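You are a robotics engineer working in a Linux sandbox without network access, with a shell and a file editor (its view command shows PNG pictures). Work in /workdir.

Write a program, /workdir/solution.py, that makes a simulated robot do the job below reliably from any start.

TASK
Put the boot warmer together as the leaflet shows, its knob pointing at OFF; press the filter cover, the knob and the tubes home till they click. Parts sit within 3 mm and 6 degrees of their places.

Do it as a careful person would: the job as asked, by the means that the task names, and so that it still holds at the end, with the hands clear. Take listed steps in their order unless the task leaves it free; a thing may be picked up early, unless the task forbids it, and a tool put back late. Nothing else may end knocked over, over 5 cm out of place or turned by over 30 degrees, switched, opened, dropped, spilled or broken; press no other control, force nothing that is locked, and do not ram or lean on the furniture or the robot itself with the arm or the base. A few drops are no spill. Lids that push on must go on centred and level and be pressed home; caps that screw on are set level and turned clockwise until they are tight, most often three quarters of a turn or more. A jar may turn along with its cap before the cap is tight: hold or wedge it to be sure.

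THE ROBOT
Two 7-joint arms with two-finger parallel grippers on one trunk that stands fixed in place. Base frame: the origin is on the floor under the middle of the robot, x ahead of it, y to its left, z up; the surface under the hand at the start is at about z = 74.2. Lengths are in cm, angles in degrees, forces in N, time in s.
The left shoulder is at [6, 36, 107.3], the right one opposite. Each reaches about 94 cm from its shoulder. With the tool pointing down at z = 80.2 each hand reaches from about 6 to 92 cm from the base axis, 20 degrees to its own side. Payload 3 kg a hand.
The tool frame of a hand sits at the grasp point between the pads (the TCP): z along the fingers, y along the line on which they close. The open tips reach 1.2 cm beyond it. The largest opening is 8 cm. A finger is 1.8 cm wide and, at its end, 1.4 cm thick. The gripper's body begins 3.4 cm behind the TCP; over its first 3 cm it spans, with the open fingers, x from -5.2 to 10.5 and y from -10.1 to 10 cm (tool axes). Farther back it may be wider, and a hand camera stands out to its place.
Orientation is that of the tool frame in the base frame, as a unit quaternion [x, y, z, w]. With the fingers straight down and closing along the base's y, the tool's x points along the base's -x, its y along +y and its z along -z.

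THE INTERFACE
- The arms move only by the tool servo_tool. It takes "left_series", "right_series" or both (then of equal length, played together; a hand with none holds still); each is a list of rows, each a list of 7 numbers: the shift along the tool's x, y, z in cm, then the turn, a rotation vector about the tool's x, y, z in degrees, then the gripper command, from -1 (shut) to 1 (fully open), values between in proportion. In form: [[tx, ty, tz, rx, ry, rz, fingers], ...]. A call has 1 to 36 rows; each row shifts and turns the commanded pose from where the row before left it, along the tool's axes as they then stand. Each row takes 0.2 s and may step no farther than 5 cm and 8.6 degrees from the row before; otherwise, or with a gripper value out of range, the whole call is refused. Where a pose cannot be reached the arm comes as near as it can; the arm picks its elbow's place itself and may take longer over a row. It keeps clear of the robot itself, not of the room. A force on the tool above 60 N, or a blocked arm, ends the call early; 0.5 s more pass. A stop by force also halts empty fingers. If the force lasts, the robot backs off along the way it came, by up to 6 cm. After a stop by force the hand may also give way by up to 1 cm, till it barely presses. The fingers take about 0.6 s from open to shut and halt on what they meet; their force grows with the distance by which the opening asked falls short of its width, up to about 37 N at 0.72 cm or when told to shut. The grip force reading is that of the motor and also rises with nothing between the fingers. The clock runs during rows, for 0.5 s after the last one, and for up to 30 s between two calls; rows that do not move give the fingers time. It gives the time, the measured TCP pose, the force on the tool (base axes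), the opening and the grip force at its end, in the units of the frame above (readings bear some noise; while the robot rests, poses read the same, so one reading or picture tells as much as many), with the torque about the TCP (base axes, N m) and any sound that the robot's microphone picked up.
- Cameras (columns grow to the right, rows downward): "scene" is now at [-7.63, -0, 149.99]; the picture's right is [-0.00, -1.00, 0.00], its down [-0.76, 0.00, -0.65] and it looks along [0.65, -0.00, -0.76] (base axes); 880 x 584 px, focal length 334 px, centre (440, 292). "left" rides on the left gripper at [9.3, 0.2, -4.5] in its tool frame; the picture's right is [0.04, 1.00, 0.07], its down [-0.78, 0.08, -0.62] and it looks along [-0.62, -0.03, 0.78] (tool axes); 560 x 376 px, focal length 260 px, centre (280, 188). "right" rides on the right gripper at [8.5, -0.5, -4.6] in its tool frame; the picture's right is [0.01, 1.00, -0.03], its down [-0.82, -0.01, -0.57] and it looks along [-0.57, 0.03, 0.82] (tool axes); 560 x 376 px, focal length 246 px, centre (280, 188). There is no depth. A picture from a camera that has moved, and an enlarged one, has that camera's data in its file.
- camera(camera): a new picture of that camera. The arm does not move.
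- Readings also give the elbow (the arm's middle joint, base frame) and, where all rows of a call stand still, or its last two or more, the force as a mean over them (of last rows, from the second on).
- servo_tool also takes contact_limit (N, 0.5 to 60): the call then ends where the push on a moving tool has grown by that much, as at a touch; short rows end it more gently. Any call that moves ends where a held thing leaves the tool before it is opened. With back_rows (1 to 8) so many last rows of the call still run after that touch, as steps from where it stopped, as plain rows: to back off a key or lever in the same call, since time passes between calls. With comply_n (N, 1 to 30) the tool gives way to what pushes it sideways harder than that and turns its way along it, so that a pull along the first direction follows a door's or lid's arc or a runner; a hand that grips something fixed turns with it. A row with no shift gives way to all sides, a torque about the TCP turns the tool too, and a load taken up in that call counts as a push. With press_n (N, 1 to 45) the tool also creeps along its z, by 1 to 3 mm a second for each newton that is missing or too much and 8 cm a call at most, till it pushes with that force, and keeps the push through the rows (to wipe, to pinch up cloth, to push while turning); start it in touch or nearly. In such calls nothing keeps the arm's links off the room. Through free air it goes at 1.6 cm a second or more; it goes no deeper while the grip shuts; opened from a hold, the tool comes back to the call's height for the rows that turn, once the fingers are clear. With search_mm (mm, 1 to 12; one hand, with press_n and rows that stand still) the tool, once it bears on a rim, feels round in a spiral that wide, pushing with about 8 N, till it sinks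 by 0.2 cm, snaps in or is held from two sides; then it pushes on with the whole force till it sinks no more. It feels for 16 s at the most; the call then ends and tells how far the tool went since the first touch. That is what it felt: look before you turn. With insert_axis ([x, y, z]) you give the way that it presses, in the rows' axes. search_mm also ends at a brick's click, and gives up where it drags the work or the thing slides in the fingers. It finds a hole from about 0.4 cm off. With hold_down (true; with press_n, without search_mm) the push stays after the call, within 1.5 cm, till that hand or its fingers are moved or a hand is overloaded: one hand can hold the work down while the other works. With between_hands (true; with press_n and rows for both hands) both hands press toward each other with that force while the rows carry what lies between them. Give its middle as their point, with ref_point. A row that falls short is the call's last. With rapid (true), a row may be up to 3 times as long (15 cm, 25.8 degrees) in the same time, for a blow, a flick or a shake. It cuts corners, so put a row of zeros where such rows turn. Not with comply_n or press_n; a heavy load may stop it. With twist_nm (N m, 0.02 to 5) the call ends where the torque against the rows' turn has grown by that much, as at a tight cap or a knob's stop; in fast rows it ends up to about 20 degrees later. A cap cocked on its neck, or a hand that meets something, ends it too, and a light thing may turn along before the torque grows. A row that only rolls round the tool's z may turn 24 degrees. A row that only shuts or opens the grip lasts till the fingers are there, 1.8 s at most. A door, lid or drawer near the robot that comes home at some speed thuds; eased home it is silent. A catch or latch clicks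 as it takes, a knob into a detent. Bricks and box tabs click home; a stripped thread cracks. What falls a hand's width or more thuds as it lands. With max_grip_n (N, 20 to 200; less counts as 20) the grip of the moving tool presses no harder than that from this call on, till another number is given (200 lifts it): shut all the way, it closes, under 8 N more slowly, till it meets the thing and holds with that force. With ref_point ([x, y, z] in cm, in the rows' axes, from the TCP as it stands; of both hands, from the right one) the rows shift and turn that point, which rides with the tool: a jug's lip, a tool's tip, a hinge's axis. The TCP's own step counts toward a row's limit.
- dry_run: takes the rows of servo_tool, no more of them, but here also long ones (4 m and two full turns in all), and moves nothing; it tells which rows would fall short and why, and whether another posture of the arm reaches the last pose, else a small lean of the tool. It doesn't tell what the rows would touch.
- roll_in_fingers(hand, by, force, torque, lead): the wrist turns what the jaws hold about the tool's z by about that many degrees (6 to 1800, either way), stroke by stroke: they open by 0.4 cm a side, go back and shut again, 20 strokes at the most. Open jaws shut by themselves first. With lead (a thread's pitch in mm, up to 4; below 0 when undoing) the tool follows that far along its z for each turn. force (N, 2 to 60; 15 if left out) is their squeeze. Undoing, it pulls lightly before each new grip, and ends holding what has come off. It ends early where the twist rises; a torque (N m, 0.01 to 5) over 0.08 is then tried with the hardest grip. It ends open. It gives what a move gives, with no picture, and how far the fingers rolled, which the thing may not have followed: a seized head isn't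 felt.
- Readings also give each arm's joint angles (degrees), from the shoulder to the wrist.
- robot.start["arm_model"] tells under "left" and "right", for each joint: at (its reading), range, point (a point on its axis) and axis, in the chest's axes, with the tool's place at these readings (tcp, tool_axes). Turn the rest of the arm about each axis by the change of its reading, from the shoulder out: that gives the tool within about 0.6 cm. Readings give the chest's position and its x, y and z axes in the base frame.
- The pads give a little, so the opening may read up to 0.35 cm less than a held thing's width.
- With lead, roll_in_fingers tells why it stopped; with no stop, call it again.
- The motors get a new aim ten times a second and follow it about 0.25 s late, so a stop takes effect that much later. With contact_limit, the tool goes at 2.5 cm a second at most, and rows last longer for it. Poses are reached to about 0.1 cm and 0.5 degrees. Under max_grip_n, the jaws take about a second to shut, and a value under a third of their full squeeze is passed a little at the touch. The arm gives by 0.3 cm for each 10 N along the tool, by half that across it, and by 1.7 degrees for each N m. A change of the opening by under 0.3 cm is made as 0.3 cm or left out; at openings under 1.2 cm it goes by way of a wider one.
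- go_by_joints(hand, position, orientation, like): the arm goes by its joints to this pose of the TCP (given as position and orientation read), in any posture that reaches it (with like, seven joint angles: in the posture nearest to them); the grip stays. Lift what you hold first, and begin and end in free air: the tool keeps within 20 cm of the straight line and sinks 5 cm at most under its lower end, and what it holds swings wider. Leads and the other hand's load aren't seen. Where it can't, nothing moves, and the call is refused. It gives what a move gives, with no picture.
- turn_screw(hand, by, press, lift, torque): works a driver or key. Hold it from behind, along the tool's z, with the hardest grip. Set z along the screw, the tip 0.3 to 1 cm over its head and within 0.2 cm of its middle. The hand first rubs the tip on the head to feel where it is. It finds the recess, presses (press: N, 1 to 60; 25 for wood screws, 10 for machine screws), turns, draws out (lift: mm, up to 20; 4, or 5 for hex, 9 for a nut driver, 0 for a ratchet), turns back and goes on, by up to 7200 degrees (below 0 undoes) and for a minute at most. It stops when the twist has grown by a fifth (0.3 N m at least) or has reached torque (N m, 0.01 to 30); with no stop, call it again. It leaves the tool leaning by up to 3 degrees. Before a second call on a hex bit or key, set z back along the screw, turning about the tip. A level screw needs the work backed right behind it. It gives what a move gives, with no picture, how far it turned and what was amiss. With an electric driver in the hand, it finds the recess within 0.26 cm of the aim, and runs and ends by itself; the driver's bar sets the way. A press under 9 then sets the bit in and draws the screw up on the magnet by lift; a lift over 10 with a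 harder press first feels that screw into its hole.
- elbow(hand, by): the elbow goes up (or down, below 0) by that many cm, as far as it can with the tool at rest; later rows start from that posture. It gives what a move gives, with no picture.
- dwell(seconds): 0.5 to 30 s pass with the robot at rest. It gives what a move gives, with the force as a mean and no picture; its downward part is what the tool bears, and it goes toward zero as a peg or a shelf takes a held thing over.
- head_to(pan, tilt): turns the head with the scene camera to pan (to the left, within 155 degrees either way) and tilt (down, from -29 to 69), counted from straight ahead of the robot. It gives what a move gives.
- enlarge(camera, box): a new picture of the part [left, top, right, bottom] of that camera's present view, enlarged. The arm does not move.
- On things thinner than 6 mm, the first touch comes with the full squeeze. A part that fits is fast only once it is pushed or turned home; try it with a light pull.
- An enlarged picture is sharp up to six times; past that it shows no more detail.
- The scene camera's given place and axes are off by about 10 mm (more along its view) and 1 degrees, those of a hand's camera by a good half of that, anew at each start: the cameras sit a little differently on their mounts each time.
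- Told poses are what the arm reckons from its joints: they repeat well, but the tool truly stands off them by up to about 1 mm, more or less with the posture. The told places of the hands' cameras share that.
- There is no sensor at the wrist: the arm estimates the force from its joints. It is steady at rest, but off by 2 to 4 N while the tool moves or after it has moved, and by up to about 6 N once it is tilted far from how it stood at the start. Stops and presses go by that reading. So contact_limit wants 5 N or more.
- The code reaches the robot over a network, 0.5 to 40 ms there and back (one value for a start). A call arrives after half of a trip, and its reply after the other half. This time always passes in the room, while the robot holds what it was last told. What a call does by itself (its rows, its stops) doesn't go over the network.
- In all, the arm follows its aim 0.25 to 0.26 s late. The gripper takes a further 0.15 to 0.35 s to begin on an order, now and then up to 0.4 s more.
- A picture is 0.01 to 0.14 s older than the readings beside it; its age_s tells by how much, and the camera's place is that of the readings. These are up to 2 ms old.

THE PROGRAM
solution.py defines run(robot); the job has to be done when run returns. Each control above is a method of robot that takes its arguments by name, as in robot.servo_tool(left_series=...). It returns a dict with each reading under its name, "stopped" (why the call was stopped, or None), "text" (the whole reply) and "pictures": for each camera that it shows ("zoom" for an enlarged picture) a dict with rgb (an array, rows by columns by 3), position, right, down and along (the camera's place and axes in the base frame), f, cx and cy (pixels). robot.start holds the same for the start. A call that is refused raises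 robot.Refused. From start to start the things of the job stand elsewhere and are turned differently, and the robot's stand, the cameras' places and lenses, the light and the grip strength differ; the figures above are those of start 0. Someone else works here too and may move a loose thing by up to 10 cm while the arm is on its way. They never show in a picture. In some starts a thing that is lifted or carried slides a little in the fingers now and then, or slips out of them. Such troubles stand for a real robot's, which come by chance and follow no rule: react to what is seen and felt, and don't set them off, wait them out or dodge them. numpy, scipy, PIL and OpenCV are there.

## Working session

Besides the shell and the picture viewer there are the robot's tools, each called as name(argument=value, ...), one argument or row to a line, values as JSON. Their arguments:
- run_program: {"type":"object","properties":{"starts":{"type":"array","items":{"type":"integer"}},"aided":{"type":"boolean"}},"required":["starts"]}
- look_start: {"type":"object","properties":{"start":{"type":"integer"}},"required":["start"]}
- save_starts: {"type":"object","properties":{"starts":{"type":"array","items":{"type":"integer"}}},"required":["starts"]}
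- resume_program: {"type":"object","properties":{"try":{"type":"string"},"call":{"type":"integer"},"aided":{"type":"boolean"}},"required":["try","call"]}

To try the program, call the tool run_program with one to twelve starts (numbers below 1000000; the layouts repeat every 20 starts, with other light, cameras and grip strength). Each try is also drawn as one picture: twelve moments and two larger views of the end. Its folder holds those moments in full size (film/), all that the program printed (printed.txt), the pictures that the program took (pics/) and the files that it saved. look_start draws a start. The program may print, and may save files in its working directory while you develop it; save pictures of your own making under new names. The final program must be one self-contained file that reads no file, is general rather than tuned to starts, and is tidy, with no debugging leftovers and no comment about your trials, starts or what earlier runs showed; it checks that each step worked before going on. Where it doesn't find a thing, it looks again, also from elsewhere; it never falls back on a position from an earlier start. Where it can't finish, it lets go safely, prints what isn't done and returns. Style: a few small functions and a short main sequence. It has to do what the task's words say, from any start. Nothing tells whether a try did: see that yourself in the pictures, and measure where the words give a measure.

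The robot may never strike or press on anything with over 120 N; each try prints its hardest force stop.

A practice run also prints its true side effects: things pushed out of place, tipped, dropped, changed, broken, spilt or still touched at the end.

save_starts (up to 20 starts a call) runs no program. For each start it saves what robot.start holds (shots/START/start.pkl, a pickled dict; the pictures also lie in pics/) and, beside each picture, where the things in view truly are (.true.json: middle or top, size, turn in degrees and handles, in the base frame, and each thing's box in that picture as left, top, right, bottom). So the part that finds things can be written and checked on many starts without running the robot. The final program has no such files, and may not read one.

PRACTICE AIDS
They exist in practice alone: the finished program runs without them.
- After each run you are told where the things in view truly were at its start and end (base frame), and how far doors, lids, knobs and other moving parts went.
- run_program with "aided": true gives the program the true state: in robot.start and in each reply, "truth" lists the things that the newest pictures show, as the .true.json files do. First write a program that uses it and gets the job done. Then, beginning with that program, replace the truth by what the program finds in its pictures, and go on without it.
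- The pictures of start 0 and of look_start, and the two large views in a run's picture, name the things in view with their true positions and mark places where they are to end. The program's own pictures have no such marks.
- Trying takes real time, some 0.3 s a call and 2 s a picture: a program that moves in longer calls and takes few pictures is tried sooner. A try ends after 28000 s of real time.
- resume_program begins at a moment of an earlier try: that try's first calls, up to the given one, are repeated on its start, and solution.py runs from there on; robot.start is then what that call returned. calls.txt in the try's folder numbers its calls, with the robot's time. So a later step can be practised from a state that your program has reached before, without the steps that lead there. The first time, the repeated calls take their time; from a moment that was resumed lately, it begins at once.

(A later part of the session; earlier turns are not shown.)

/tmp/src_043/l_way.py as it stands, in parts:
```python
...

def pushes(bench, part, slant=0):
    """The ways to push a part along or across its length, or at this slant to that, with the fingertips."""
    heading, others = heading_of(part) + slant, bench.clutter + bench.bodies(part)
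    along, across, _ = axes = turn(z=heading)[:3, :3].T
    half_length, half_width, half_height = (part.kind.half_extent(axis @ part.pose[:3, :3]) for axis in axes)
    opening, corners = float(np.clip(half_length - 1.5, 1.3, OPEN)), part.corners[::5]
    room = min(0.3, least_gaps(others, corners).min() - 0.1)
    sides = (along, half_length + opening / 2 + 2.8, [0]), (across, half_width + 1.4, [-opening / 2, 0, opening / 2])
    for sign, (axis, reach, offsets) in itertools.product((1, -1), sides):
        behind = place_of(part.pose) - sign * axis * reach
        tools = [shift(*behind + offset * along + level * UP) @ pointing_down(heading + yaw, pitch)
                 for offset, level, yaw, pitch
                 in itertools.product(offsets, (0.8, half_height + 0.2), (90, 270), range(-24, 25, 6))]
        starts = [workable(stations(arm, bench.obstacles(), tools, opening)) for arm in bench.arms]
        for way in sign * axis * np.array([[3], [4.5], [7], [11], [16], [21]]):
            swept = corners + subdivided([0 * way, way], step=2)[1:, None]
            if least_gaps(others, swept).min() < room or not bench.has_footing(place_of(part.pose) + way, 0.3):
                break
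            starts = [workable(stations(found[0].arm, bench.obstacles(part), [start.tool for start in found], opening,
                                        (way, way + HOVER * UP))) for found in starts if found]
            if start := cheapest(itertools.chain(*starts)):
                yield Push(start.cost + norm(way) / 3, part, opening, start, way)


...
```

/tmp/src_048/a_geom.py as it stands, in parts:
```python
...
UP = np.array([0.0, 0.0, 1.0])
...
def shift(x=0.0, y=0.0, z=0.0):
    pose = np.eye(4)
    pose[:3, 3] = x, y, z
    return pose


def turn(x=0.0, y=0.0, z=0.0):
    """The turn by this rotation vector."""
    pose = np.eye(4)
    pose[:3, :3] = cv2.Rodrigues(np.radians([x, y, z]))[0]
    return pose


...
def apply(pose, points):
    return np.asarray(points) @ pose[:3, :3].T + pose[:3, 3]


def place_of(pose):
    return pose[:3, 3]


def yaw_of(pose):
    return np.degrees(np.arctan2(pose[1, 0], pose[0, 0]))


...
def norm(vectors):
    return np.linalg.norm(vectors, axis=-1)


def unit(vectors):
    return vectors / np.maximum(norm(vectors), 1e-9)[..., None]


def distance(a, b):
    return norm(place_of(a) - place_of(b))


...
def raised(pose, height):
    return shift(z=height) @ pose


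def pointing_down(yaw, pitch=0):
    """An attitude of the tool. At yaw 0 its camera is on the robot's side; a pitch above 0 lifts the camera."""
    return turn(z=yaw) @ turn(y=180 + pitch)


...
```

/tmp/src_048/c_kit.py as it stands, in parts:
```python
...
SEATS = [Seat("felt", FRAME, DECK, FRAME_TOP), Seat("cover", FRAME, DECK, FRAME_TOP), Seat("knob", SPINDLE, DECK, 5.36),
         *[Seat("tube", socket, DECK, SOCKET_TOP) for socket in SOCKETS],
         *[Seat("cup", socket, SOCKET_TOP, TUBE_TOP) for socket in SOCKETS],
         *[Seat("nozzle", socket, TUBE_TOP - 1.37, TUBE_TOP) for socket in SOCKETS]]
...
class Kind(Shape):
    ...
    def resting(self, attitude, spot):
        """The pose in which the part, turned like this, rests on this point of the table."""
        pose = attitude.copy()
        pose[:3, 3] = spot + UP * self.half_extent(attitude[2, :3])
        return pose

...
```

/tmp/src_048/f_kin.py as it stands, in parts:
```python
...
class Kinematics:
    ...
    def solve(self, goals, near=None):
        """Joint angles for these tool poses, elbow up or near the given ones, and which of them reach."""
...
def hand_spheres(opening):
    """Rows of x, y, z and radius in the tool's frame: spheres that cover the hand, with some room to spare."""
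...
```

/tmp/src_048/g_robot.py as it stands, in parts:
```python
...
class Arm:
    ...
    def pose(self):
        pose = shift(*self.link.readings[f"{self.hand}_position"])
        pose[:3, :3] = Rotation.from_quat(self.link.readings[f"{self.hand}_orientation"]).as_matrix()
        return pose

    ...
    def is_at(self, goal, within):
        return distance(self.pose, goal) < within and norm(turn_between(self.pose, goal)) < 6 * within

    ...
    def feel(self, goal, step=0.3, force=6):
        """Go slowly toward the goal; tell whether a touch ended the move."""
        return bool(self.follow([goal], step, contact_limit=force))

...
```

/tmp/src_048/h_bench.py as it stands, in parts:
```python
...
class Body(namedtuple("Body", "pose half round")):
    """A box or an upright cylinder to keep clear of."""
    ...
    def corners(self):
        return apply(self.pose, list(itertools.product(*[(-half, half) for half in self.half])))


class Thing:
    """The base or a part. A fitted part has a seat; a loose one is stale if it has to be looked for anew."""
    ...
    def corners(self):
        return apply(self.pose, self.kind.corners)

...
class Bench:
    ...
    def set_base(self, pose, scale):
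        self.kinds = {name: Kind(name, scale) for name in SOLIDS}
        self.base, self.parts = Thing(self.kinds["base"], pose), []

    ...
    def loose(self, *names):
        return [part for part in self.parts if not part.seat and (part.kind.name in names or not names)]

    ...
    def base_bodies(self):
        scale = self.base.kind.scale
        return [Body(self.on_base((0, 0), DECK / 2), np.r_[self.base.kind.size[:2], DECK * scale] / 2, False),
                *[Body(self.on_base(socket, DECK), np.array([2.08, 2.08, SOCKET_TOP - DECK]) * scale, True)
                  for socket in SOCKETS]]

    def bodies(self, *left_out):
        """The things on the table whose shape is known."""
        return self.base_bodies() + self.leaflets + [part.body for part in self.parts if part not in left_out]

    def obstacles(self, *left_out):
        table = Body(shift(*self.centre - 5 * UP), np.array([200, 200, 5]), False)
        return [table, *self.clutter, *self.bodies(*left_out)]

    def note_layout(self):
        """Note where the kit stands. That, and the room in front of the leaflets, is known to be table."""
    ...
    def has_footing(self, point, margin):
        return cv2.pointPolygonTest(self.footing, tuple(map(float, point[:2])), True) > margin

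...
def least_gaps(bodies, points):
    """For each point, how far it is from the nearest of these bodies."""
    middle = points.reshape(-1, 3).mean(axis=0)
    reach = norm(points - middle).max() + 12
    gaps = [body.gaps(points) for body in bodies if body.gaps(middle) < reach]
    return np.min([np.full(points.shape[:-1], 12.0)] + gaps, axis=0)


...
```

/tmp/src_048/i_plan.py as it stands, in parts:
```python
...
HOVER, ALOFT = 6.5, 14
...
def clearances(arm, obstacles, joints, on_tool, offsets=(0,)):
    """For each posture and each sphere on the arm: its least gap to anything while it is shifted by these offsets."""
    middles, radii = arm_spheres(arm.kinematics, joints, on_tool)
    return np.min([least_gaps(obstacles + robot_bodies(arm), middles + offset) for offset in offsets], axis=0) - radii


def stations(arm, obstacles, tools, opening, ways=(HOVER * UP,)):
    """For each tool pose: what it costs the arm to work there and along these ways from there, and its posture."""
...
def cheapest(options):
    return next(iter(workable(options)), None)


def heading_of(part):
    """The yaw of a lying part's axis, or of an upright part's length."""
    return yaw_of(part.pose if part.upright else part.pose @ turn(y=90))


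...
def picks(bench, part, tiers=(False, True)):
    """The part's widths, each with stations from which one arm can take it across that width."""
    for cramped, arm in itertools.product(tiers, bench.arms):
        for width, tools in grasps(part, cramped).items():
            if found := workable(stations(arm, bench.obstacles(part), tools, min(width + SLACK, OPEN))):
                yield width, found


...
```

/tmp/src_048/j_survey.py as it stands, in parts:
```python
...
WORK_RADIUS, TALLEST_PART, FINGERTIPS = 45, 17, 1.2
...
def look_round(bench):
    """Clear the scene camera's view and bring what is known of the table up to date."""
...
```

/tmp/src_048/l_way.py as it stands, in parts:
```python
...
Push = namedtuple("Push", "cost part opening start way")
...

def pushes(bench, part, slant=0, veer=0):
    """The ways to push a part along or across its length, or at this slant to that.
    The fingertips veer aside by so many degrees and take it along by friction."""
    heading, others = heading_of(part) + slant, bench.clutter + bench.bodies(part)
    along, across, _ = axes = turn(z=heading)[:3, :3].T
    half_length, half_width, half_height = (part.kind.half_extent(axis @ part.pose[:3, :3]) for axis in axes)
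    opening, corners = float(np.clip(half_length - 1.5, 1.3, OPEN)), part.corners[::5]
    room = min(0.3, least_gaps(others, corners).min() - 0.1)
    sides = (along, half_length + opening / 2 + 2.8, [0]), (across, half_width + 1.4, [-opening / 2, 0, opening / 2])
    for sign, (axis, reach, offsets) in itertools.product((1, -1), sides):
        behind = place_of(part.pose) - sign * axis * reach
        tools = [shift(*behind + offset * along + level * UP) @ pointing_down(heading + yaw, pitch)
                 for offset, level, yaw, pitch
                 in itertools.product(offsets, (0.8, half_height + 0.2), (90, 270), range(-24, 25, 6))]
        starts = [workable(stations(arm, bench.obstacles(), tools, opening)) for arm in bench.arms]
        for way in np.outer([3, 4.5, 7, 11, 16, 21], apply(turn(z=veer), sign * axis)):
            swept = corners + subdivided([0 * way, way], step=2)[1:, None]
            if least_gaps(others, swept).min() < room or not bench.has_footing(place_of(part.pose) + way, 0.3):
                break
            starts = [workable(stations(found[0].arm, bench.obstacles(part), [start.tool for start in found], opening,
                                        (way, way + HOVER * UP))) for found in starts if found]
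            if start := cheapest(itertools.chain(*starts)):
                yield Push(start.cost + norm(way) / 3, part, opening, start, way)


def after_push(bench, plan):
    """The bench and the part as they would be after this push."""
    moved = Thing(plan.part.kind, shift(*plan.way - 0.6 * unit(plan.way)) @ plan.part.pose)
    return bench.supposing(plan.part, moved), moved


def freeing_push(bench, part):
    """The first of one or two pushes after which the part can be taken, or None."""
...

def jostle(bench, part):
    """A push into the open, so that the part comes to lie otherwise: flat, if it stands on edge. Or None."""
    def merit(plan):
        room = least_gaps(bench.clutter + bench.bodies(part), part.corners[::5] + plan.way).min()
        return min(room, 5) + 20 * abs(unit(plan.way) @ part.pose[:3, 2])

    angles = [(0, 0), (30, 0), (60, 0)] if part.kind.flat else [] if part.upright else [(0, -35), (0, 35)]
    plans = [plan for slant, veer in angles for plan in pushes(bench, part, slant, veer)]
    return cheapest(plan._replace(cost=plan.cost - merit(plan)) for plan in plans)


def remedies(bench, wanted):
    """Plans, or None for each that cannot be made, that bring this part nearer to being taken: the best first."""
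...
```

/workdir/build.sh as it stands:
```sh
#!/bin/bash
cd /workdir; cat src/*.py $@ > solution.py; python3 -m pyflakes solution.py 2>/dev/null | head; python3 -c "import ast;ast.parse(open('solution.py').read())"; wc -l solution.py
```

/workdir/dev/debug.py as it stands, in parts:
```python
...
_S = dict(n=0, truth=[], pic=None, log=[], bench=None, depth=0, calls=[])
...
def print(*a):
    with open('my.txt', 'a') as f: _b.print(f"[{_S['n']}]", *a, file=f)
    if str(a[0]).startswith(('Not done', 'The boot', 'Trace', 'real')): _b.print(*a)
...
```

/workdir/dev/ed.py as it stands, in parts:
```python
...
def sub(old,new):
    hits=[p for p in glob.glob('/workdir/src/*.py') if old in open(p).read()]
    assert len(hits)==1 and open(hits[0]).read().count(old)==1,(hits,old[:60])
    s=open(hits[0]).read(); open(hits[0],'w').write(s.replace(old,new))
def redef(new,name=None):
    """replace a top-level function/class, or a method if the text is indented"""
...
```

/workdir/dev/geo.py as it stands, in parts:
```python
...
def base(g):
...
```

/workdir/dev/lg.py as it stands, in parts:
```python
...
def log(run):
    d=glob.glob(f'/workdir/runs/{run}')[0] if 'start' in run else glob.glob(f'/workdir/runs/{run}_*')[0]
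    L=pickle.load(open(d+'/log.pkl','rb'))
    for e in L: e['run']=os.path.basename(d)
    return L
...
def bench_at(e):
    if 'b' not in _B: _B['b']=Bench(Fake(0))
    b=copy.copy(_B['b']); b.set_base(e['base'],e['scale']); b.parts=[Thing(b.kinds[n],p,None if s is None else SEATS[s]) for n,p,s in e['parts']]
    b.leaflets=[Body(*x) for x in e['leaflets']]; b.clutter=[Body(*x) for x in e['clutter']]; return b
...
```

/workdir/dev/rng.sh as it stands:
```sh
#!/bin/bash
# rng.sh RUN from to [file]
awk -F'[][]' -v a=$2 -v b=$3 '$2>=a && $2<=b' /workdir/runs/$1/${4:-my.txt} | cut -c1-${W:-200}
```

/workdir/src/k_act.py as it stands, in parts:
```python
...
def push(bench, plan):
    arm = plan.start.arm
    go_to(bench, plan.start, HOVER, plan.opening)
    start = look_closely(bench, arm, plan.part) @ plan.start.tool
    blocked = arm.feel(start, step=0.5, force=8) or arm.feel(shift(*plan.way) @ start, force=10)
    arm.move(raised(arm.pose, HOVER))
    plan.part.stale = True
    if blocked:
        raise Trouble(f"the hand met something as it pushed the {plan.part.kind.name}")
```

```bash
cd /workdir && ./build.sh && cd dev && python3 - <<'EOF'
from lg import *
L=log('048_start166')
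for e in L:
    if e['tag']=='round' and 110<e['n']<305:
        T=[(t['centre'][:2],t['yaw']) for t in e['truth'] if t['name']=='air tube']
        mine=[place_of(p)[:2] for n,p,s in e['parts'] if n=='tube']
        print(e['n'],T,mine)
EOF
W=190 ./rng.sh 048_start166 118 195 | grep -v "go_by_joints\|sighted"; python3 lg.py 048_start166:145,183,195,303
```

```text
2008 solution.py
117 [([81.6, -8.5], -17.0), ([66.4, -31.3], -104.0)] [array([ 66.67, -31.26]), array([82.17, -8.38])]
130 [([76.8, -7.0], 163.0), ([66.4, -31.3], -104.0)] [array([ 66.67, -31.26])]
145 [([76.8, -7.0], 163.0), ([66.8, -28.1], 84.0)] [array([77.29, -6.81]), array([ 66.67, -28.05])]
157 [([76.8, -7.0], 163.0), ([59.5, -38.1], 1.0)] [array([77.29, -6.81]), array([ 59.72, -37.85])]
169 [([76.8, -7.0], 163.0), ([32.7, -50.7], 78.0)] [array([77.29, -6.81])]
182 [([76.8, -7.0], 163.0), ([68.0, -7.2], -169.0)] [array([68.07, -7.25]), array([77.29, -6.81])]
195 [([84.5, -9.2], -14.0), ([68.0, -7.2], -169.0)] [array([68.07, -7.25]), array([84.72, -8.96])]
210 [([84.5, -9.2], -14.0), ([68.0, -7.2], -169.0)] [array([68.07, -7.25]), array([84.72, -8.96])]
223 [([84.5, -9.2], -14.0), ([68.0, -7.2], -169.0)] [array([68.07, -7.25]), array([84.72, -8.96])]
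228 [([84.5, -9.2], -14.0), ([68.0, -7.2], -169.0)] [array([68.07, -7.25]), array([85.11, -9.05])]
239 [([84.8, -8.0], -16.0), ([68.0, -7.2], -169.0)] [array([68.07, -7.25])]
245 [([84.8, -8.0], -16.0), ([68.0, -7.2], -169.0)] [array([68.07, -7.25]), array([85.37, -7.82])]
256 [([85.0, -6.8], -17.0), ([68.0, -7.2], -169.0)] [array([68.07, -7.25])]
264 [([85.0, -6.8], -17.0), ([68.0, -7.2], -169.0)] [array([68.07, -7.25])]
276 [([85.1, -5.8], -18.0), ([68.0, -7.2], -169.0)] [array([68.07, -7.25])]
282 [([85.1, -5.8], -18.0), ([68.0, -7.2], -169.0)] [array([68.07, -7.25]), array([85.64, -5.66])]
293 [([85.3, -4.6], -19.0), ([68.0, -7.2], -169.0)] [array([68.07, -7.25])]
300 [([85.3, -4.6], -19.0), ([68.0, -7.2], -169.0)] [array([68.07, -7.25]), array([85.9 , -4.47])]
[118]  inspect True
[118] PUSH tube [-2.87  0.86  0.  ]
[121]  close s0.83 moved [-0.49  0.15  0.  ] err [0.08 0.26 0.06] tilt 90.0/90
[130] look_round missing ['tube'] bad [] clutter 16
[132] above []
[132] PICK tube right cost 13.2 lean 31 [ 66.67 -31.26  74.96] to seat
[134]  close s0.76 moved [-0.01 -0.01  0.  ] err [0.26 0.03 0.06] tilt 90.0/90
[139] ! servo_tool r {} stopped in row 4 (right hand): the held thing left the tool [] pos [71.58, -29.55, 83.96] F [-0.5, 0.1, -0.7] w 0.0
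[140] Setback: the tube slipped.
[145] PICK tube right cost 9.2 lean 16 [ 66.67 -28.05  74.96] AWAY
[147]  close s0.87 moved [-0.04  0.04  0.  ] err [-0.16  0.09  0.16] tilt 90.0/90
[157] PICK tube right cost 7.7 lean 45 [ 59.72 -37.85  74.99] to seat
[159]  close s0.74 moved [-0.25 -0.11  0.  ] err [-0.03  0.14  0.09] tilt 90.2/90
[166]  hold s0.86 w 3.41 slid [-0.35 -0.    0.05] [ 0.   -0.03 -0.01] err [-0.11  0.2   0.09] tilt 0.2/179
[166]  seat s0.00 False
[167]  seat s0.00 False
[172]  hold s0.85 w 3.41 slid [-0.04  0.05  0.04] [-0.04  0.03  0.15] err [-0.15  0.2   0.14] tilt 0.1/179
[172]  seat s0.00 False
[173]  seat s0.00 False
[176] ! servo_tool r {'press_n': 10, 'search_mm': 4} ht hand): it sank and bears again, or is held from two sides [] pos [68.08, -7.68, 90.69] F [-0.5, 0.6, 3.1] w 3.41
[177] ! servo_tool r {'press_n': 20}  ['heard: snap'] pos [67.87, -7.35, 90.54] F [-4.7, 3.5, 19.7] w 3.41
[177]  lowered [-0.21  0.31  0.05]
[183]  inspect True
[183] PICK tube left cost 15.9 lean 47 [77.29 -6.81 74.96] to seat
[186]  close s0.61 moved [-0.64 -0.07  0.  ] err [-0.14  0.12  0.06] tilt 90.0/90
[190] ! servo_tool l {} stopped in row 5 (left hand): the held thing left the tool [] pos [77.9, -1.99, 82.04] F [-0.1, -2.0, 1.4] w 1.34
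[191] Setback: the tube slipped.
[195] PICK cup left cost 4.4 lean 15 [82.24 11.65 74.03] AWAY
```

View /tmp/v.png

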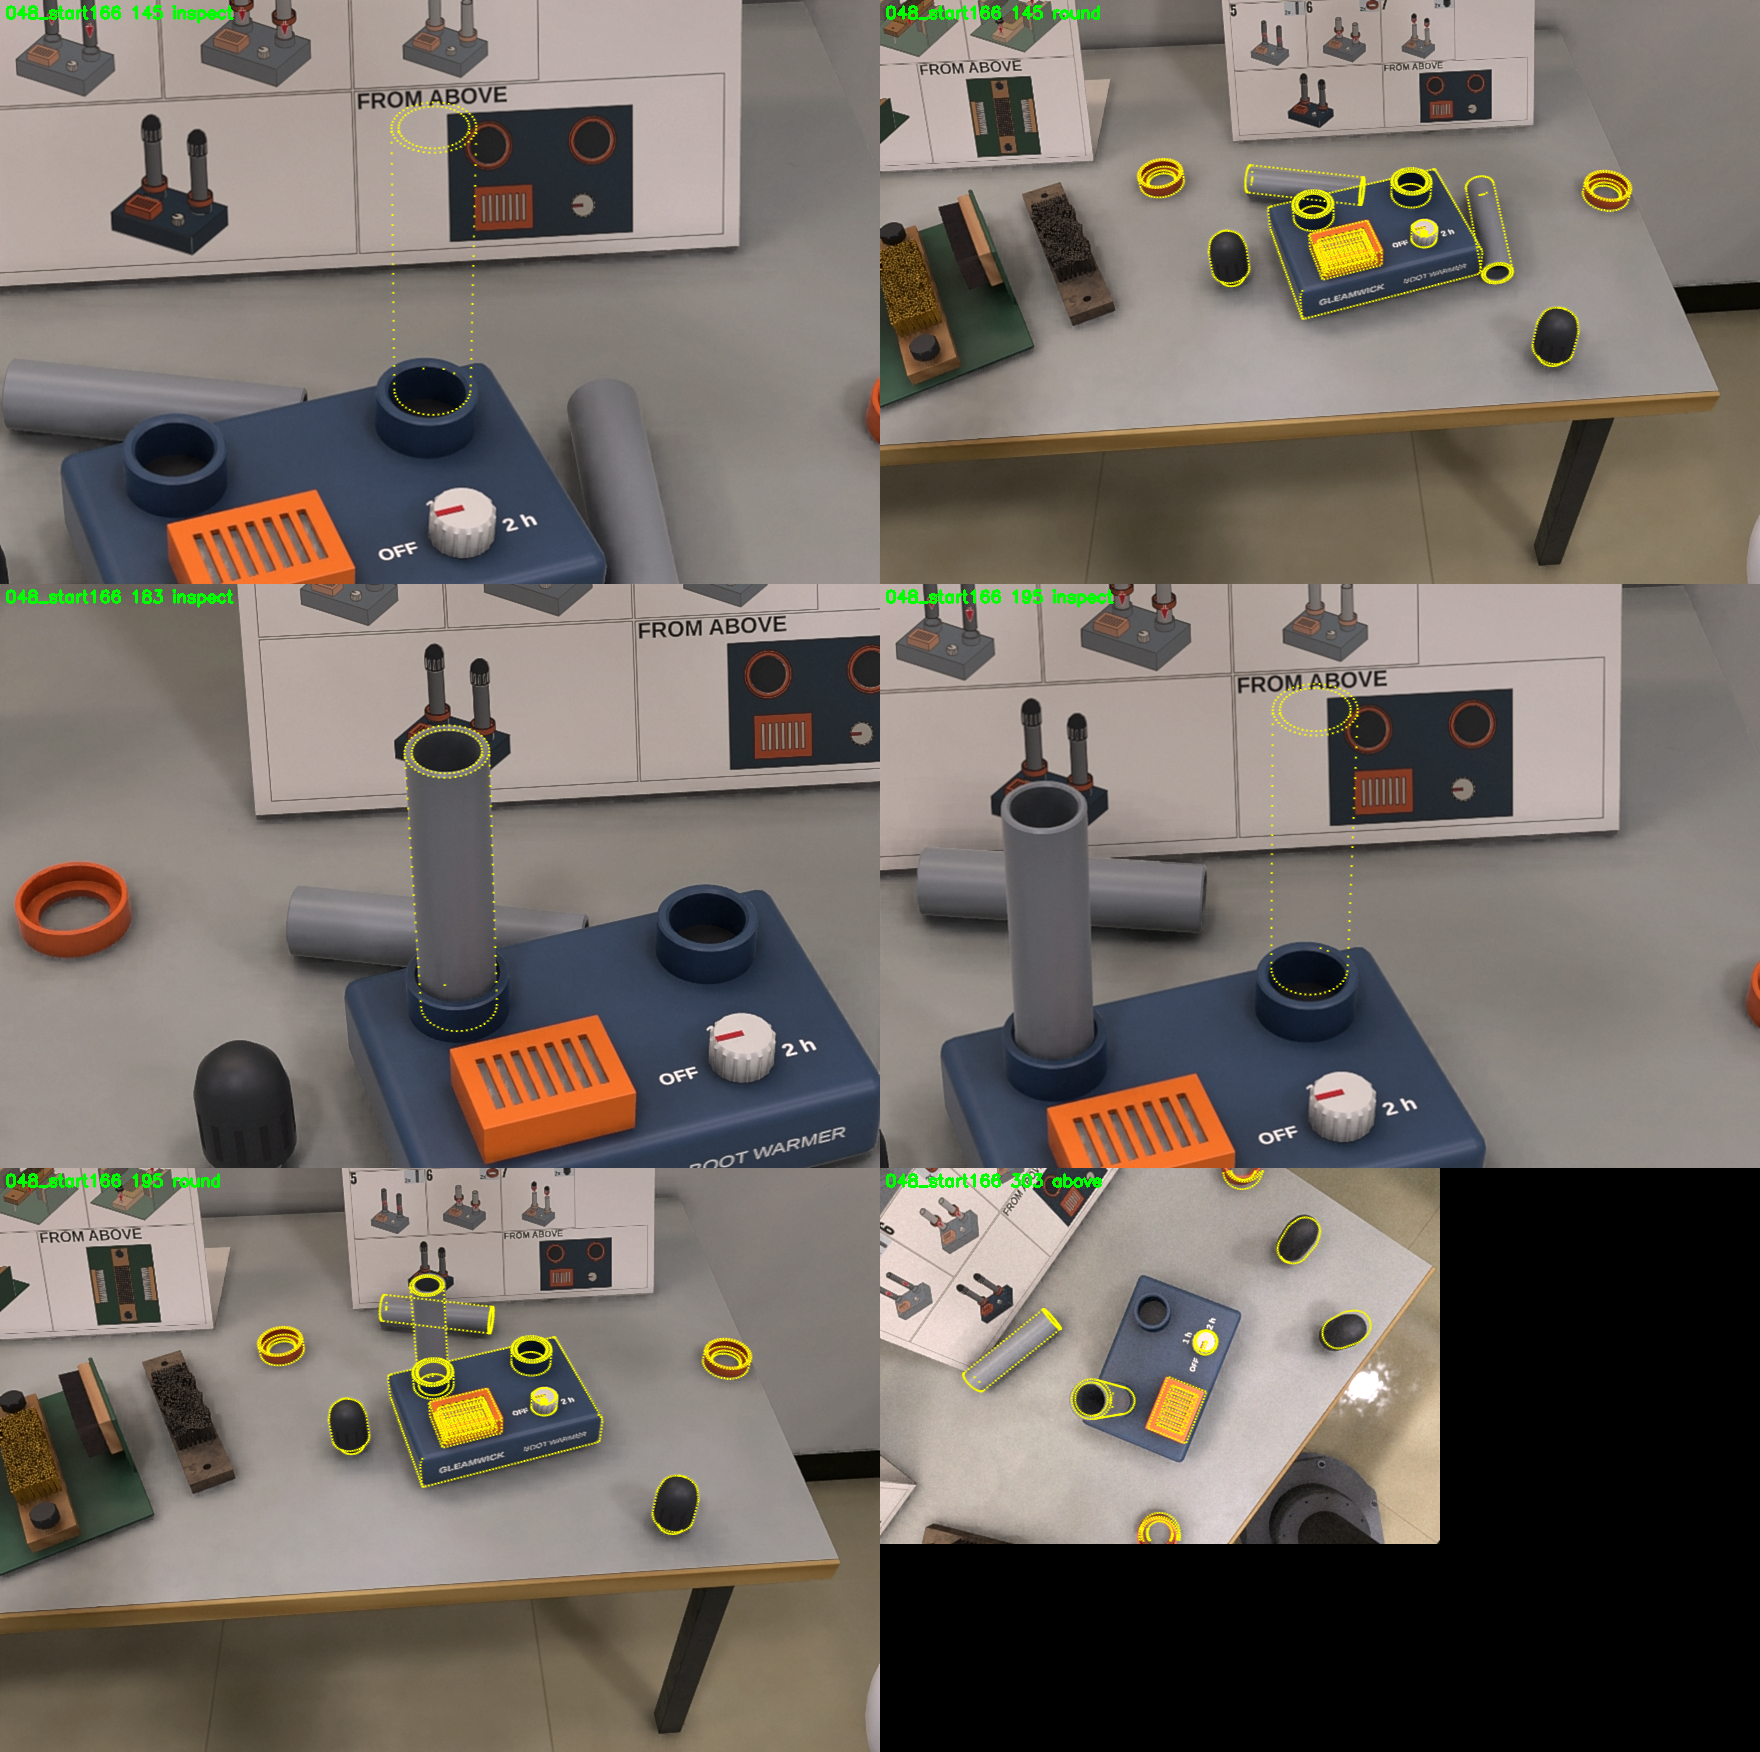

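```bash
cd /workdir && sed -n '/^OPEN\|^def hand_spheres/,$p' src/f_kin.py | tail -45; cd dev; cat > t9.py <<'EOF'
from lg import *
def state(run,n):
    L=log(run); e=[e for e in L if e['n']==n and e['tag']=='round'][0]; b=bench_at(e)
    R=[e for e in L if e['tag']=='round']; b0=bench_at(R[3]); b0.note_layout(); b.layout,b.footing=b0.layout,b0.footing
    return b
EOF
python3 - <<'EOF'
from t9 import *
b=state('048_start166',223); part=b.loose('tube')[0]
print([l.corners[[0,2]] for l in b.leaflets], least_gaps(b.leaflets,part.corners).min(), b.footing[:,0])
print([(place_of(c.pose)[:2],c.half[0].round(1)) for c in b.clutter if distance(c.pose,part.pose)<35])
heading=heading_of(part); along,across,_=turn(z=heading)[:3,:3].T; print(heading,along,across)
sign=-np.sign(across[0])
behind=place_of(part.pose)-sign*across*3.2
for arm in b.arms:
  for yaw in (90,270):
    for pitch in range(-36,37,12):
        tool=shift(*behind+2*UP)@pointing_down(heading+yaw,pitch)
        j,ok=arm.kinematics.solve([tool]); ok2=arm.kinematics.solve([raised(tool,HOVER)],j)[1]
        out=[]
        for name,obs in (('leaf',b.leaflets),('fit',[p.body for p in b.fitted]+b.base_bodies()),('clut',b.clutter)):
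            g=clearances(arm,obs,j,hand_spheres(5.9))[0]; out.append(f'{name} {g.min():.1f}@{g.argmin()}')
        if tool[0,0]<0: print(arm.hand,yaw,pitch,ok,ok2,out)
print(hand_spheres(5.9))
EOF
```

```text
OPEN, SLACK, RELEASE = 8.0, 1.6, 0.7


def hand_bodies(opening):
    """The corners, in the tool's frame, of the two fingers and of the palm."""
    finger = [(x, opening / 2 + y, z) for x in (-1.05, 1.05) for y, z in ((0, 1.2), (1.5, 1.2), (0, -3.5), (3.6, -3.5))]
    return np.array([finger, np.multiply(finger, (1, -1, 1)), list(itertools.product((-5, 2), (-10, 10), (-3.3, -4)))])


def hand_spheres(opening):
    """Rows of x, y, z and radius in the tool's frame: spheres that cover the hand, with some room to spare."""
    finger = [(0.45, 0.95, 0.75, 0.45), (-0.45, 0.95, 0.75, 0.45), (0, 1.1, -0.6, 1.0), (0, 1.6, -2.2, 1.2)]
    return np.array([*[(x, side * (opening / 2 + y), z, radius) for x, y, z, radius in finger for side in (-1, 1)],
                     *itertools.product((-1.1, 1.1), np.linspace(-9.3, 9.3, 12), [-4.4], [1.3]),
                     *itertools.product([0], np.linspace(-7.7, 7.7, 7), [-7.9], [3.3]),
                     *itertools.product([-4.2], (-2, 0, 2), (-5.4, -7.3), [1.5]),
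                     (9, 0, -6.2, 2.5), (6.5, 0, -7.7, 1.9), (4, 0, -9, 1.9), (0, -6.3, -13, 3.3), (0, 6.3, -13, 3.3),
                     *itertools.product([0], [0], (-12.5, -15.5, -18.5, -22), [5.1])])


def arm_spheres(kinematics, joints, on_tool):
    """The middles, for each posture, and the radii of spheres that cover the forearm and what rides on the tool."""
    tool, points, axes = kinematics.forward(joints)
    elbow, wrist, inward = points[:, 3], points[:, 5], axes[:, 5] * -np.sign(kinematics.shoulder[1])
    forearm = [wrist, wrist + 8 * inward, *[wrist + share * (elbow - wrist) for share in (0.2, 0.4, 0.6)]]
    carried = on_tool[:, :3] @ tool[:, :3, :3].transpose(0, 2, 1) + tool[:, None, :3, 3]
    return np.hstack([carried, np.stack(forearm, 1)]), np.r_[on_tool[:, 3], 6.5, 6.5, 8, 8, 8]


[array([[ 86.99, -40.27,  73.21],
       [ 89.61,   2.65,  73.21]]), array([[87.85, 19.79, 73.21],
       [91.21, 74.69, 73.21]])] 1.0781810596743124 [[ 91.21  74.69]
 [ 65.8   48.69]
 [ 49.53   2.59]
 [ 46.28 -30.66]
 [ 46.27 -30.8 ]
 [ 46.26 -30.94]
 [ 46.28 -31.22]
 [ 46.31 -31.35]
 [ 46.34 -31.49]
 [ 46.43 -31.75]
 [ 46.5  -31.87]
 [ 46.56 -32.  ]
 [ 46.72 -32.23]
 [ 46.9  -32.44]
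 [ 62.22 -46.32]
 [ 71.6  -47.41]
 [ 71.78 -47.43]
 [ 71.97 -47.45]
 [ 72.15 -47.44]
 [ 72.34 -47.44]
 [ 72.7  -47.38]
 [ 73.06 -47.27]
 [ 73.23 -47.19]
 [ 73.39 -47.11]
 [ 86.99 -40.27]
 [ 89.61   2.65]]
[(array([69.36, 22.26]), np.float32(3.7)), (array([72.36, 23.26]), np.float32(3.2)), (array([66.36, 20.76]), np.float32(3.0)), (array([74.86, 24.26]), np.float32(3.0)), (array([77.36, 24.76]), np.float32(2.7))]
-107.86819221257004 [-0.31 -0.95 -0.  ] [ 0.95 -0.31  0.  ]
left 90 -36 [False] [False] ['leaf 4.0@56', 'fit -3.1@48', 'clut 4.0@56']
left 90 -24 [False] [False] ['leaf 4.0@56', 'fit -3.9@51', 'clut 4.0@56']
left 90 -12 [False] [False] ['leaf 4.0@56', 'fit -4.0@53', 'clut 0.7@31']
left 90 0 [False] [False] ['leaf 4.0@56', 'fit -1.9@55', 'clut 2.4@49']
left 90 12 [False] [False] ['leaf 4.0@56', 'fit -6.0@53', 'clut 4.0@56']
left 90 24 [False] [False] ['leaf 4.0@56', 'fit -2.4@54', 'clut 4.0@56']
left 90 36 [False] [False] ['leaf 4.0@56', 'fit -1.6@55', 'clut 4.0@56']
right 90 -36 [ True] [ True] ['leaf -0.0@3', 'fit -6.3@55', 'clut 4.0@56']
right 90 -24 [False] [ True] ['leaf 1.0@43', 'fit -6.6@55', 'clut 4.0@56']
right 90 -12 [False] [False] ['leaf 2.8@43', 'fit -6.9@55', 'clut 4.0@56']
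right 90 0 [False] [False] ['leaf 4.0@56', 'fit -7.7@55', 'clut 4.0@56']
right 90 12 [False] [False] ['leaf 4.0@56', 'fit -2.8@54', 'clut 4.0@56']
right 90 24 [False] [False] ['leaf 4.0@56', 'fit -5.6@55', 'clut 4.0@56']
right 90 36 [False] [False] ['leaf 4.0@56', 'fit -6.2@55', 'clut 4.0@56']
[[  0.45  -3.9    0.75   0.45]
 [  0.45   3.9    0.75   0.45]
 [ -0.45  -3.9    0.75   0.45]
 [ -0.45   3.9    0.75   0.45]
 [  0.    -4.05  -0.6    1.  ]
 [  0.     4.05  -0.6    1.  ]
 [  0.    -4.55  -2.2    1.2 ]
 [  0.     4.55  -2.2    1.2 ]
 [ -1.1   -9.3   -4.4    1.3 ]
 [ -1.1   -7.61  -4.4    1.3 ]
 [ -1.1   -5.92  -4.4    1.3 ]
 [ -1.1   -4.23  -4.4    1.3 ]
 [ -1.1   -2.54  -4.4    1.3 ]
 [ -1.1   -0.85  -4.4    1.3 ]
 [ -1.1    0.85  -4.4    1.3 ]
 [ -1.1    2.54  -4.4    1.3 ]
 [ -1.1    4.23  -4.4    1.3 ]
 [ -1.1    5.92  -4.4    1.3 ]
 [ -1.1    7.61  -4.4    1.3 ]
 [ -1.1    9.3   -4.4    1.3 ]
 [  1.1   -9.3   -4.4    1.3 ]
 [  1.1   -7.61  -4.4    1.3 ]
 [  1.1   -5.92  -4.4    1.3 ]
 [  1.1   -4.23  -4.4    1.3 ]
 [  1.1   -2.54  -4.4    1.3 ]
 [  1.1   -0.85  -4.4    1.3 ]
 [  1.1    0.85  -4.4    1.3 ]
 [  1.1    2.54  -4.4    1.3 ]
 [  1.1    4.23  -4.4    1.3 ]
 [  1.1    5.92  -4.4    1.3 ]
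 [  1.1    7.61  -4.4    1.3 ]
 [  1.1    9.3   -4.4    1.3 ]
 [  0.    -7.7   -7.9    3.3 ]
 [  0.    -5.13  -7.9    3.3 ]
 [  0.    -2.57  -7.9    3.3 ]
 [  0.     0.    -7.9    3.3 ]
 [  0.     2.57  -7.9    3.3 ]
 [  0.     5.13  -7.9    3.3 ]
 [  0.     7.7   -7.9    3.3 ]
 [ -4.2   -2.    -5.4    1.5 ]
 [ -4.2   -2.    -7.3    1.5 ]
 [ -4.2    0.    -5.4    1.5 ]
 [ -4.2    0.    -7.3    1.5 ]
 [ -4.2    2.    -5.4    1.5 ]
 [ -4.2    2.    -7.3    1.5 ]
 [  9.     0.    -6.2    2.5 ]
 [  6.5    0.    -7.7    1.9 ]
 [  4.     0.    -9.     1.9 ]
 [  0.    -6.3  -13.     3.3 ]
 [  0.     6.3  -13.     3.3 ]
 [  0.     0.   -12.5    5.1 ]
 [  0.     0.   -15.5    5.1 ]
 [  0.     0.   -18.5    5.1 ]
 [  0.     0.   -22.     5.1 ]]
```

```bash
cd /workdir/dev; cat > t10.py <<'EOF'
from t9 import *
import data
def states(layout):
    run=[os.path.basename(r) for r in sorted(glob.glob('/workdir/runs/04[2348]_*')) if int(r.split('start')[1])%20==layout][-1]
    R=[e for e in log(run) if e['tag']=='round']
    for k in (3,4):
        yield k,state(run,[e for e in R if sum(s is not None for _,_,s in e['parts'])==k][-1]['n'])
def cases(layout):
    rng=np.random.default_rng(layout)
    for k,b in states(layout):
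        if not b.loose('tube'): continue
        part=b.loose('tube')[0]; leaf=min(b.leaflets,key=lambda l:distance(l.pose,b.base.pose)); a,c=leaf.corners[[0,2]]
        for t in (.2,.4,.6,.8):
            ang=rng.uniform(-22,22); pose=part.kind.resting(turn(z=yaw_of(leaf.pose)+ang)@turn(x=90),a+t*(c-a))
            while least_gaps(b.leaflets,apply(pose,part.kind.corners)).min()<.6: pose=shift(-.1)@pose
            part.pose=pose
            if least_gaps(b.bodies(part),part.corners).min()>.3: yield k,t,ang,b,part
if __name__=='__main__':
    for layout in range(int(sys.argv[1]),20,2):
        out=[]; t0=time.time()
        for k,t,ang,b,part in cases(layout):
            r='P' if any(picks(b,part)) else (p:=freeing_push(b,part)) and ('a' if abs(unit(p.way)@part.pose[:3,2])>.7 else 'x')+f'{norm(p.way):.0f}' or '-'
            out.append(f'{k}/{ang:.0f}:{r}')
        print(layout,f'x{part.pose[0,3]:.0f}',*out,f'{time.time()-t0:.0f}s',flush=True)
EOF
cat > t10.sh <<'EOF'
#!/bin/bash
cd /workdir/dev; (OMP_NUM_THREADS=1 python3 t10.py 0 > /tmp/t10_0.txt 2>&1 & OMP_NUM_THREADS=1 python3 t10.py 1 > /tmp/t10_1.txt 2>&1; wait); sort -n /tmp/t10_?.txt; echo unsolved $(cat /tmp/t10_?.txt | grep -o ':-' | wc -l) of $(cat /tmp/t10_?.txt | grep -o ':' | wc -l)
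EOF
chmod +x t10.sh; ./t10.sh
```

```text
0 x80 3/6:- 3/-10:- 3/-20:- 3/-21:- 13s
1 x68 3/1:- 2s
2 x77 3/-10:- 3/-9:- 3/14:- 3/-18:- 11s
3 x86 3/-18:P 3/-12:- 3/13:- 3/4:- 10s
4 x86 3/0:- 3/21:P 3/-18:P 2s
5 x79 3/13:a3 3/14:- 3/1:- 3/-9:- 23s
6 x86 3/2:a7 3/-7:- 3/-6:- 3/-6:- 15s
7 x85 3/6:- 3/12:- 3/-12:a3 12s
8 x84 3/-8:- 3/21:- 3/-8:- 6s
9 x76 3/16:- 3/-9:- 3/5:- 3/12:- 17s
10 x71 3/20:P 3/-13:- 3/14:- 3/-15:- 5s
11 x85 3/-16:x3 3/-0:- 3/4:- 3/-21:- 4/-15:x3 4/19:- 4/-19:- 4/-16:- 25s
12 x86 3/-11:- 3/20:x3 3/-14:- 3/-14:- 7s
13 x77 3/16:x3 3/16:- 3/14:- 3/-10:- 12s
14 x80 3/-6:- 3/9:- 3/16:- 4/6:- 4/2:- 4/12:- 4/10:- 22s
15 x66 3/8:a7 3/14:- 3/-7:- 9s
16 x74 3/3:- 3/-3:- 3/-18:x3 3/-7:- 4/5:- 4/-21:- 4/16:x3 4/16:- 27s
17 x61 3/15:- 3/-15:- 3/3:- 3/-6:- 6s
18 x74 3/-18:- 4s
19 x75 3/-4:- 3/19:- 3/-10:- 3/-19:- 13s
unsolved 67 of 81
```

```bash
cd /workdir && grep -n -A5 "^def pointing_down" src/a_geom.py && grep -n -B1 -A12 "^def jostle" src/l_way.py && cd dev && python3 - <<'EOF'
from ed import *
sub('''def pushes(bench, part, slant=0, veer=0):
    """The ways to push a part along or across its length, or at this slant to that.
    The fingertips veer aside by so many degrees and take it along by friction."""''',
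'''def pushes(bench, part, slant=0):
    """The ways to push a part along or across its length, or at this slant to that, with the fingertips."""''')
sub("apply(turn(z=veer), sign * axis)):", "sign * axis):")
sub('''def after_push(bench, plan):''','''def strokes(bench, part, opening=1.3):
    """The ways to roll a lying round part, by a stroke of the fingertips over its top."""
    axis, (radius, _, half_length) = part.pose[:3, 2], part.kind.size / 2
    tips = [pointing_down(yaw, pitch) for yaw in range(0, 360, 15) for pitch in range(-45, 61, 15)]
    tips = [tip @ shift(0.9 * np.sign(round(tip[2, 0], 2)), 0, -FINGERTIPS) for tip in tips]
    for way in np.outer([4, 7, -4, -7], unit(np.cross(axis, UP))):
        top = place_of(part.pose) + (radius - 0.4) * UP - 0.5 * unit(way)
        tools = [shift(*top + share * half_length * axis) @ tip for share in (-0.7, 0, 0.7) for tip in tips]
        start = cheapest(option for arm in bench.arms for option
                         in stations(arm, bench.obstacles(part), tools, opening, (HOVER * UP, way, way + HOVER * UP)))
        if start and bench.has_footing(top + 8 * unit(way), 0):
            yield Push(start.cost, part, opening, start, way)


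def after_push(bench, plan):''')
redef('''def jostle(bench, part):
    """A push into the open, so that the part comes to lie otherwise: flat, if it stands on edge. Or None."""
    def merit(plan):
        room = least_gaps(bench.clutter + bench.bodies(part), part.corners[::5] + follows * plan.way).min()
        return min(room, 5) / follows ** 2 + 20 * abs(unit(plan.way) @ part.pose[:3, 2])

    if part.kind.flat:
        follows, plans = 1, [plan for slant in (0, 30, 60) for plan in pushes(bench, part, slant)]
    else:
        follows, plans = 0.5, [] if part.upright else strokes(bench, part)
    return cheapest(plan._replace(cost=plan.cost - merit(plan)) for plan in plans)
''')
sub('''    blocked = arm.feel(start, step=0.5, force=8) or arm.feel(shift(*plan.way) @ start, force=10)
''','''    blocked = arm.feel(start) and not arm.is_at(start, 0.6) or arm.feel(shift(*plan.way) @ arm.pose, force=15)
''')
s=open('t10.py').read()
s=s.replace("[e for e in R if sum(s is not None for _,_,s in e['parts'])==k][-1]","[e for e in R if sum(s is not None for _,_,s in e['parts'])==k and (len(e['parts'])==9 or 1) and any(n=='tube' and s is None for n,_,s in e['parts'])][-1]")
s=s.replace("or '-'\n","or (p:=jostle(b,part)) and f's{p.way[0]:.0f}' or '-'\n")
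s=s.replace("        yield k,state(","        if any(sum(s is not None for _,_,s in e['parts'])==k and any(n=='tube' and s is None for n,_,s in e['parts']) for e in R): yield k,state(")
open('t10.py','w').write(s)
EOF
cd ..; ./build.sh; awk 'length>120{print FILENAME": "FNR}' src/*.py; dev/t10.sh
```

```text
81:def pointing_down(yaw, pitch=0):
82-    """An attitude of the tool. At yaw 0 its camera is on the robot's side; a pitch above 0 lifts the camera."""
83-    return turn(z=yaw) @ turn(y=180 + pitch)
84-
85-
86-def nudged(pose, change):
98-
99:def jostle(bench, part):
100-    """A push into the open, so that the part comes to lie otherwise: flat, if it stands on edge. Or None."""
101-    def merit(plan):
102-        room = least_gaps(bench.clutter + bench.bodies(part), part.corners[::5] + plan.way).min()
103-        return min(room, 5) + 20 * abs(unit(plan.way) @ part.pose[:3, 2])
104-
105-    angles = [(0, 0), (30, 0), (60, 0)] if part.kind.flat else [] if part.upright else [(0, -35), (0, 35)]
106-    plans = [plan for slant, veer in angles for plan in pushes(bench, part, slant, veer)]
107-    return cheapest(plan._replace(cost=plan.cost - merit(plan)) for plan in plans)
108-
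109-
110-def remedies(bench, wanted):
111-    """Plans, or None for each that cannot be made, that bring this part nearer to being taken: the best first."""
2023 solution.py
Still running in the background as job /tmp/bash_jobs.1000/2e5aa4ad6c22 (pid 13676).
```

```bash
cd /workdir; cat /tmp/bash_jobs.1000/2e5aa4ad6c22/rc 2>/dev/null; sort -n /tmp/t10_?.txt; pgrep -af t10.py
```

```text
0
0 x81 3/6:s-4 3/-10:- 3/-20:s-4 3/-21:s-4 4/18:- 4/5:- 4/10:s-4 76s
1 x70 3/1:s-7 4/-8:s-4 18s
2 x77 3/-10:s-7 3/-9:s-7 3/14:s-4 3/-18:s-4 4/4:s-7 4/10:s-4 4/-14:s-4 4/-20:s-4 95s
3 x85 3/-18:P 3/-12:s-7 3/13:s-7 3/4:s-7 4/-18:P 4/-3:s-4 4/-1:- 4/-15:s-7 67s
4 x86 3/0:s-4 3/21:P 3/-18:P 4/5:- 4/-5:s-4 4/13:s-7 4/-14:s-6 58s
5 x78 3/13:a3 3/14:s-4 3/1:s-4 3/-9:s-7 4/-20:P 4/-5:s-7 4/-4:- 4/-20:s-4 85s
6 x86 3/2:a7 3/-7:s-7 3/-6:s-7 3/-6:s-7 4/21:P 4/6:s-7 4/8:s-4 4/-7:- 90s
7 x84 3/6:s-7 3/12:s-4 3/-12:a3 4/-9:s-7 4/14:x3 40s
8 x84 3/-8:s-7 3/21:s-4 3/-8:s-7 4/16:s-4 4/-5:- 4/-3:- 4/-6:s-4 73s
9 x75 3/16:s-4 3/-9:s-4 3/5:s-7 3/12:s-4 4/10:s-4 4/18:- 4/16:s-7 85s
10 x71 3/20:P 3/-13:s-4 3/14:s-4 3/-15:s-4 4/1:s-4 4/-16:s-4 4/8:- 4/15:s-4 78s
11 x85 3/-16:x3 3/-0:s-7 3/4:s-4 3/-21:s-4 4/-15:x3 4/19:s-4 4/-19:- 4/-16:s-4 91s
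12 x85 3/-11:s-7 3/20:x3 3/-14:s-7 3/-14:s-7 4/-7:s-7 4/-12:s-7 4/7:- 4/-17:s-7 81s
13 x76 3/16:x3 3/16:s-4 3/14:s-4 3/-10:s-4 4/-19:P 4/20:s-3 4/5:- 4/-22:s-4 73s
14 x80 3/-6:s-4 3/9:s-4 3/16:s-7 4/6:s-4 4/2:- 4/12:s-4 4/10:s-7 86s
15 x67 3/8:a7 3/14:s-4 3/-7:s-4 4/3:a7 4/-16:s-4 4/10:s-4 4/-7:a7 51s
16 x74 3/3:- 3/-3:s-4 3/-18:x3 3/-7:s-7 4/5:- 4/-21:s-4 4/16:x3 4/16:s-4 81s
17 x62 3/15:s-7 3/-15:- 3/3:- 3/-6:s-4 4/-13:s-7 4/-5:s-4 4/-3:- 4/5:s-4 85s
18 x76 3/-18:s-4 4/3:- 4/6:s-7 4/3:s-7 47s
19 x77 3/-4:s-7 3/19:s-4 3/-10:s-4 3/-19:s-4 4/-8:s-7 4/10:s-4 4/12:- 4/2:s-4 96s
```

```bash
cd /workdir && ./build.sh && cat > dev/mkresume.py <<'EOF'
# mkresume.py RUN n : writes dev/e52.py, which restores what the program knew at that look round
from t9 import *
import base64
run,n=sys.argv[1],int(sys.argv[2]); b=state(run,n); L=log(run)
e=[e for e in L if e['n']==n and e['tag']=='round'][0]
S=dict(base=e['base'],scale=e['scale'],parts=e['parts'],leaflets=e['leaflets'],layout=b.layout,footing=b.footing,cams={x['cam']:(x['cor'],x['tone']) for x in L})
open('/workdir/dev/e52.py','w').write(f'''

def get_bearings(b):
    import base64
    S = _pk.loads(base64.b64decode({base64.b64encode(pickle.dumps(S))!r}))
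    _S['bench'] = b; b.set_base(S['base'], S['scale']); b.layout, b.footing = S['layout'], S['footing']
    b.parts = [Thing(b.kinds[n], p, None if s is None else SEATS[s]) for n, p, s in S['parts']]
    for p in b.fitted: p.checked = p.clicked = True
    b.leaflets = [Body(*x) for x in S['leaflets']]
    for c in [b.scene] + [a.camera for a in b.arms]: c.correction, c.table_tone = S['cams'][c.name]
    look_round(b)
''')
EOF
cd dev && python3 mkresume.py 048_start166 195 && cd .. && ./build.sh dev/debug.py dev/e52.py
```

```text
2023 solution.py
2150 solution.py
```

resume_program(
  try="048_start166",
  call=195,
  aided=true,
)

```text
start 166: the program ran to its end; ended at 1437 s after 110 calls; force stops 0; side effects: none; picture: runs/049_start166/film.png
truly, at the start (base frame, cm): boot warmer base middle [65.6, -13.8, 76.7], turned -79.0 degrees; felt filter middle [52.4, 1.4, 74.0], turned -59.0 degrees; drip cup middle [82.3, 11.1, 74.0], turned -63.0 degrees; nozzle middle [64.2, 2.9, 76.7], turned -158.0 degrees; drip cup middle [72.1, -44.9, 74.0], turned -111.0 degrees; nozzle middle [48.1, -30.5, 76.7], turned -119.0 degrees; filter cover middle [63.1, -42.2, 74.3], turned 111.0 degrees; timer knob middle [82.8, -25.9, 74.0], turned 25.0 degrees; air tube middle [81.6, -8.5, 74.9], turned -17.0 degrees; air tube middle [66.4, -31.3, 74.9], turned -104.0 degrees; worn sole brush middle [70.9, 22.1, 75.2], turned -70.0 degrees; thumb nut middle [55.6, 34.5, 76.5], turned -68.0 degrees; boot scraper middle [64.5, 38.0, 77.8], turned -68.0 degrees; new sole brush middle [64.5, 38.0, 76.0], turned -68.0 degrees; leaflet middle [97.4, -19.5, 86.2], turned -93.0 degrees; thumb nut middle [73.5, 41.6, 76.5], turned -68.0 degrees
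truly, at the end (base frame, cm): boot warmer base middle [65.6, -13.8, 76.7], turned -79.0 degrees; felt filter middle [61.2, -10.2, 79.1], turned -80.0 degrees; drip cup middle [53.8, 6.4, 74.0], turned -120.0 degrees; nozzle middle [59.7, -38.1, 76.7], turned 176.0 degrees; drip cup middle [72.1, -44.9, 74.0], turned -111.0 degrees; nozzle middle [48.1, -30.5, 76.7], turned -119.0 degrees; filter cover middle [61.2, -10.2, 79.4], turned 101.0 degrees; timer knob middle [62.7, -19.4, 79.1], turned -80.0 degrees; air tube middle [84.5, -9.2, 74.9], turned -14.0 degrees; air tube middle [68.0, -7.2, 85.6], turned -169.0 degrees
Not done: a tube is not fitted; a cup is not fitted; a cup is not fitted; a nozzle is not fitted; a nozzle is not fitted.
real 845 s, cpu 502
```

```bash
cd /workdir && ./build.sh && cd dev && python3 mkresume.py 044_start172 150 && cd .. && ./build.sh dev/debug.py dev/e52.py
```

```text
2023 solution.py
2150 solution.py
```

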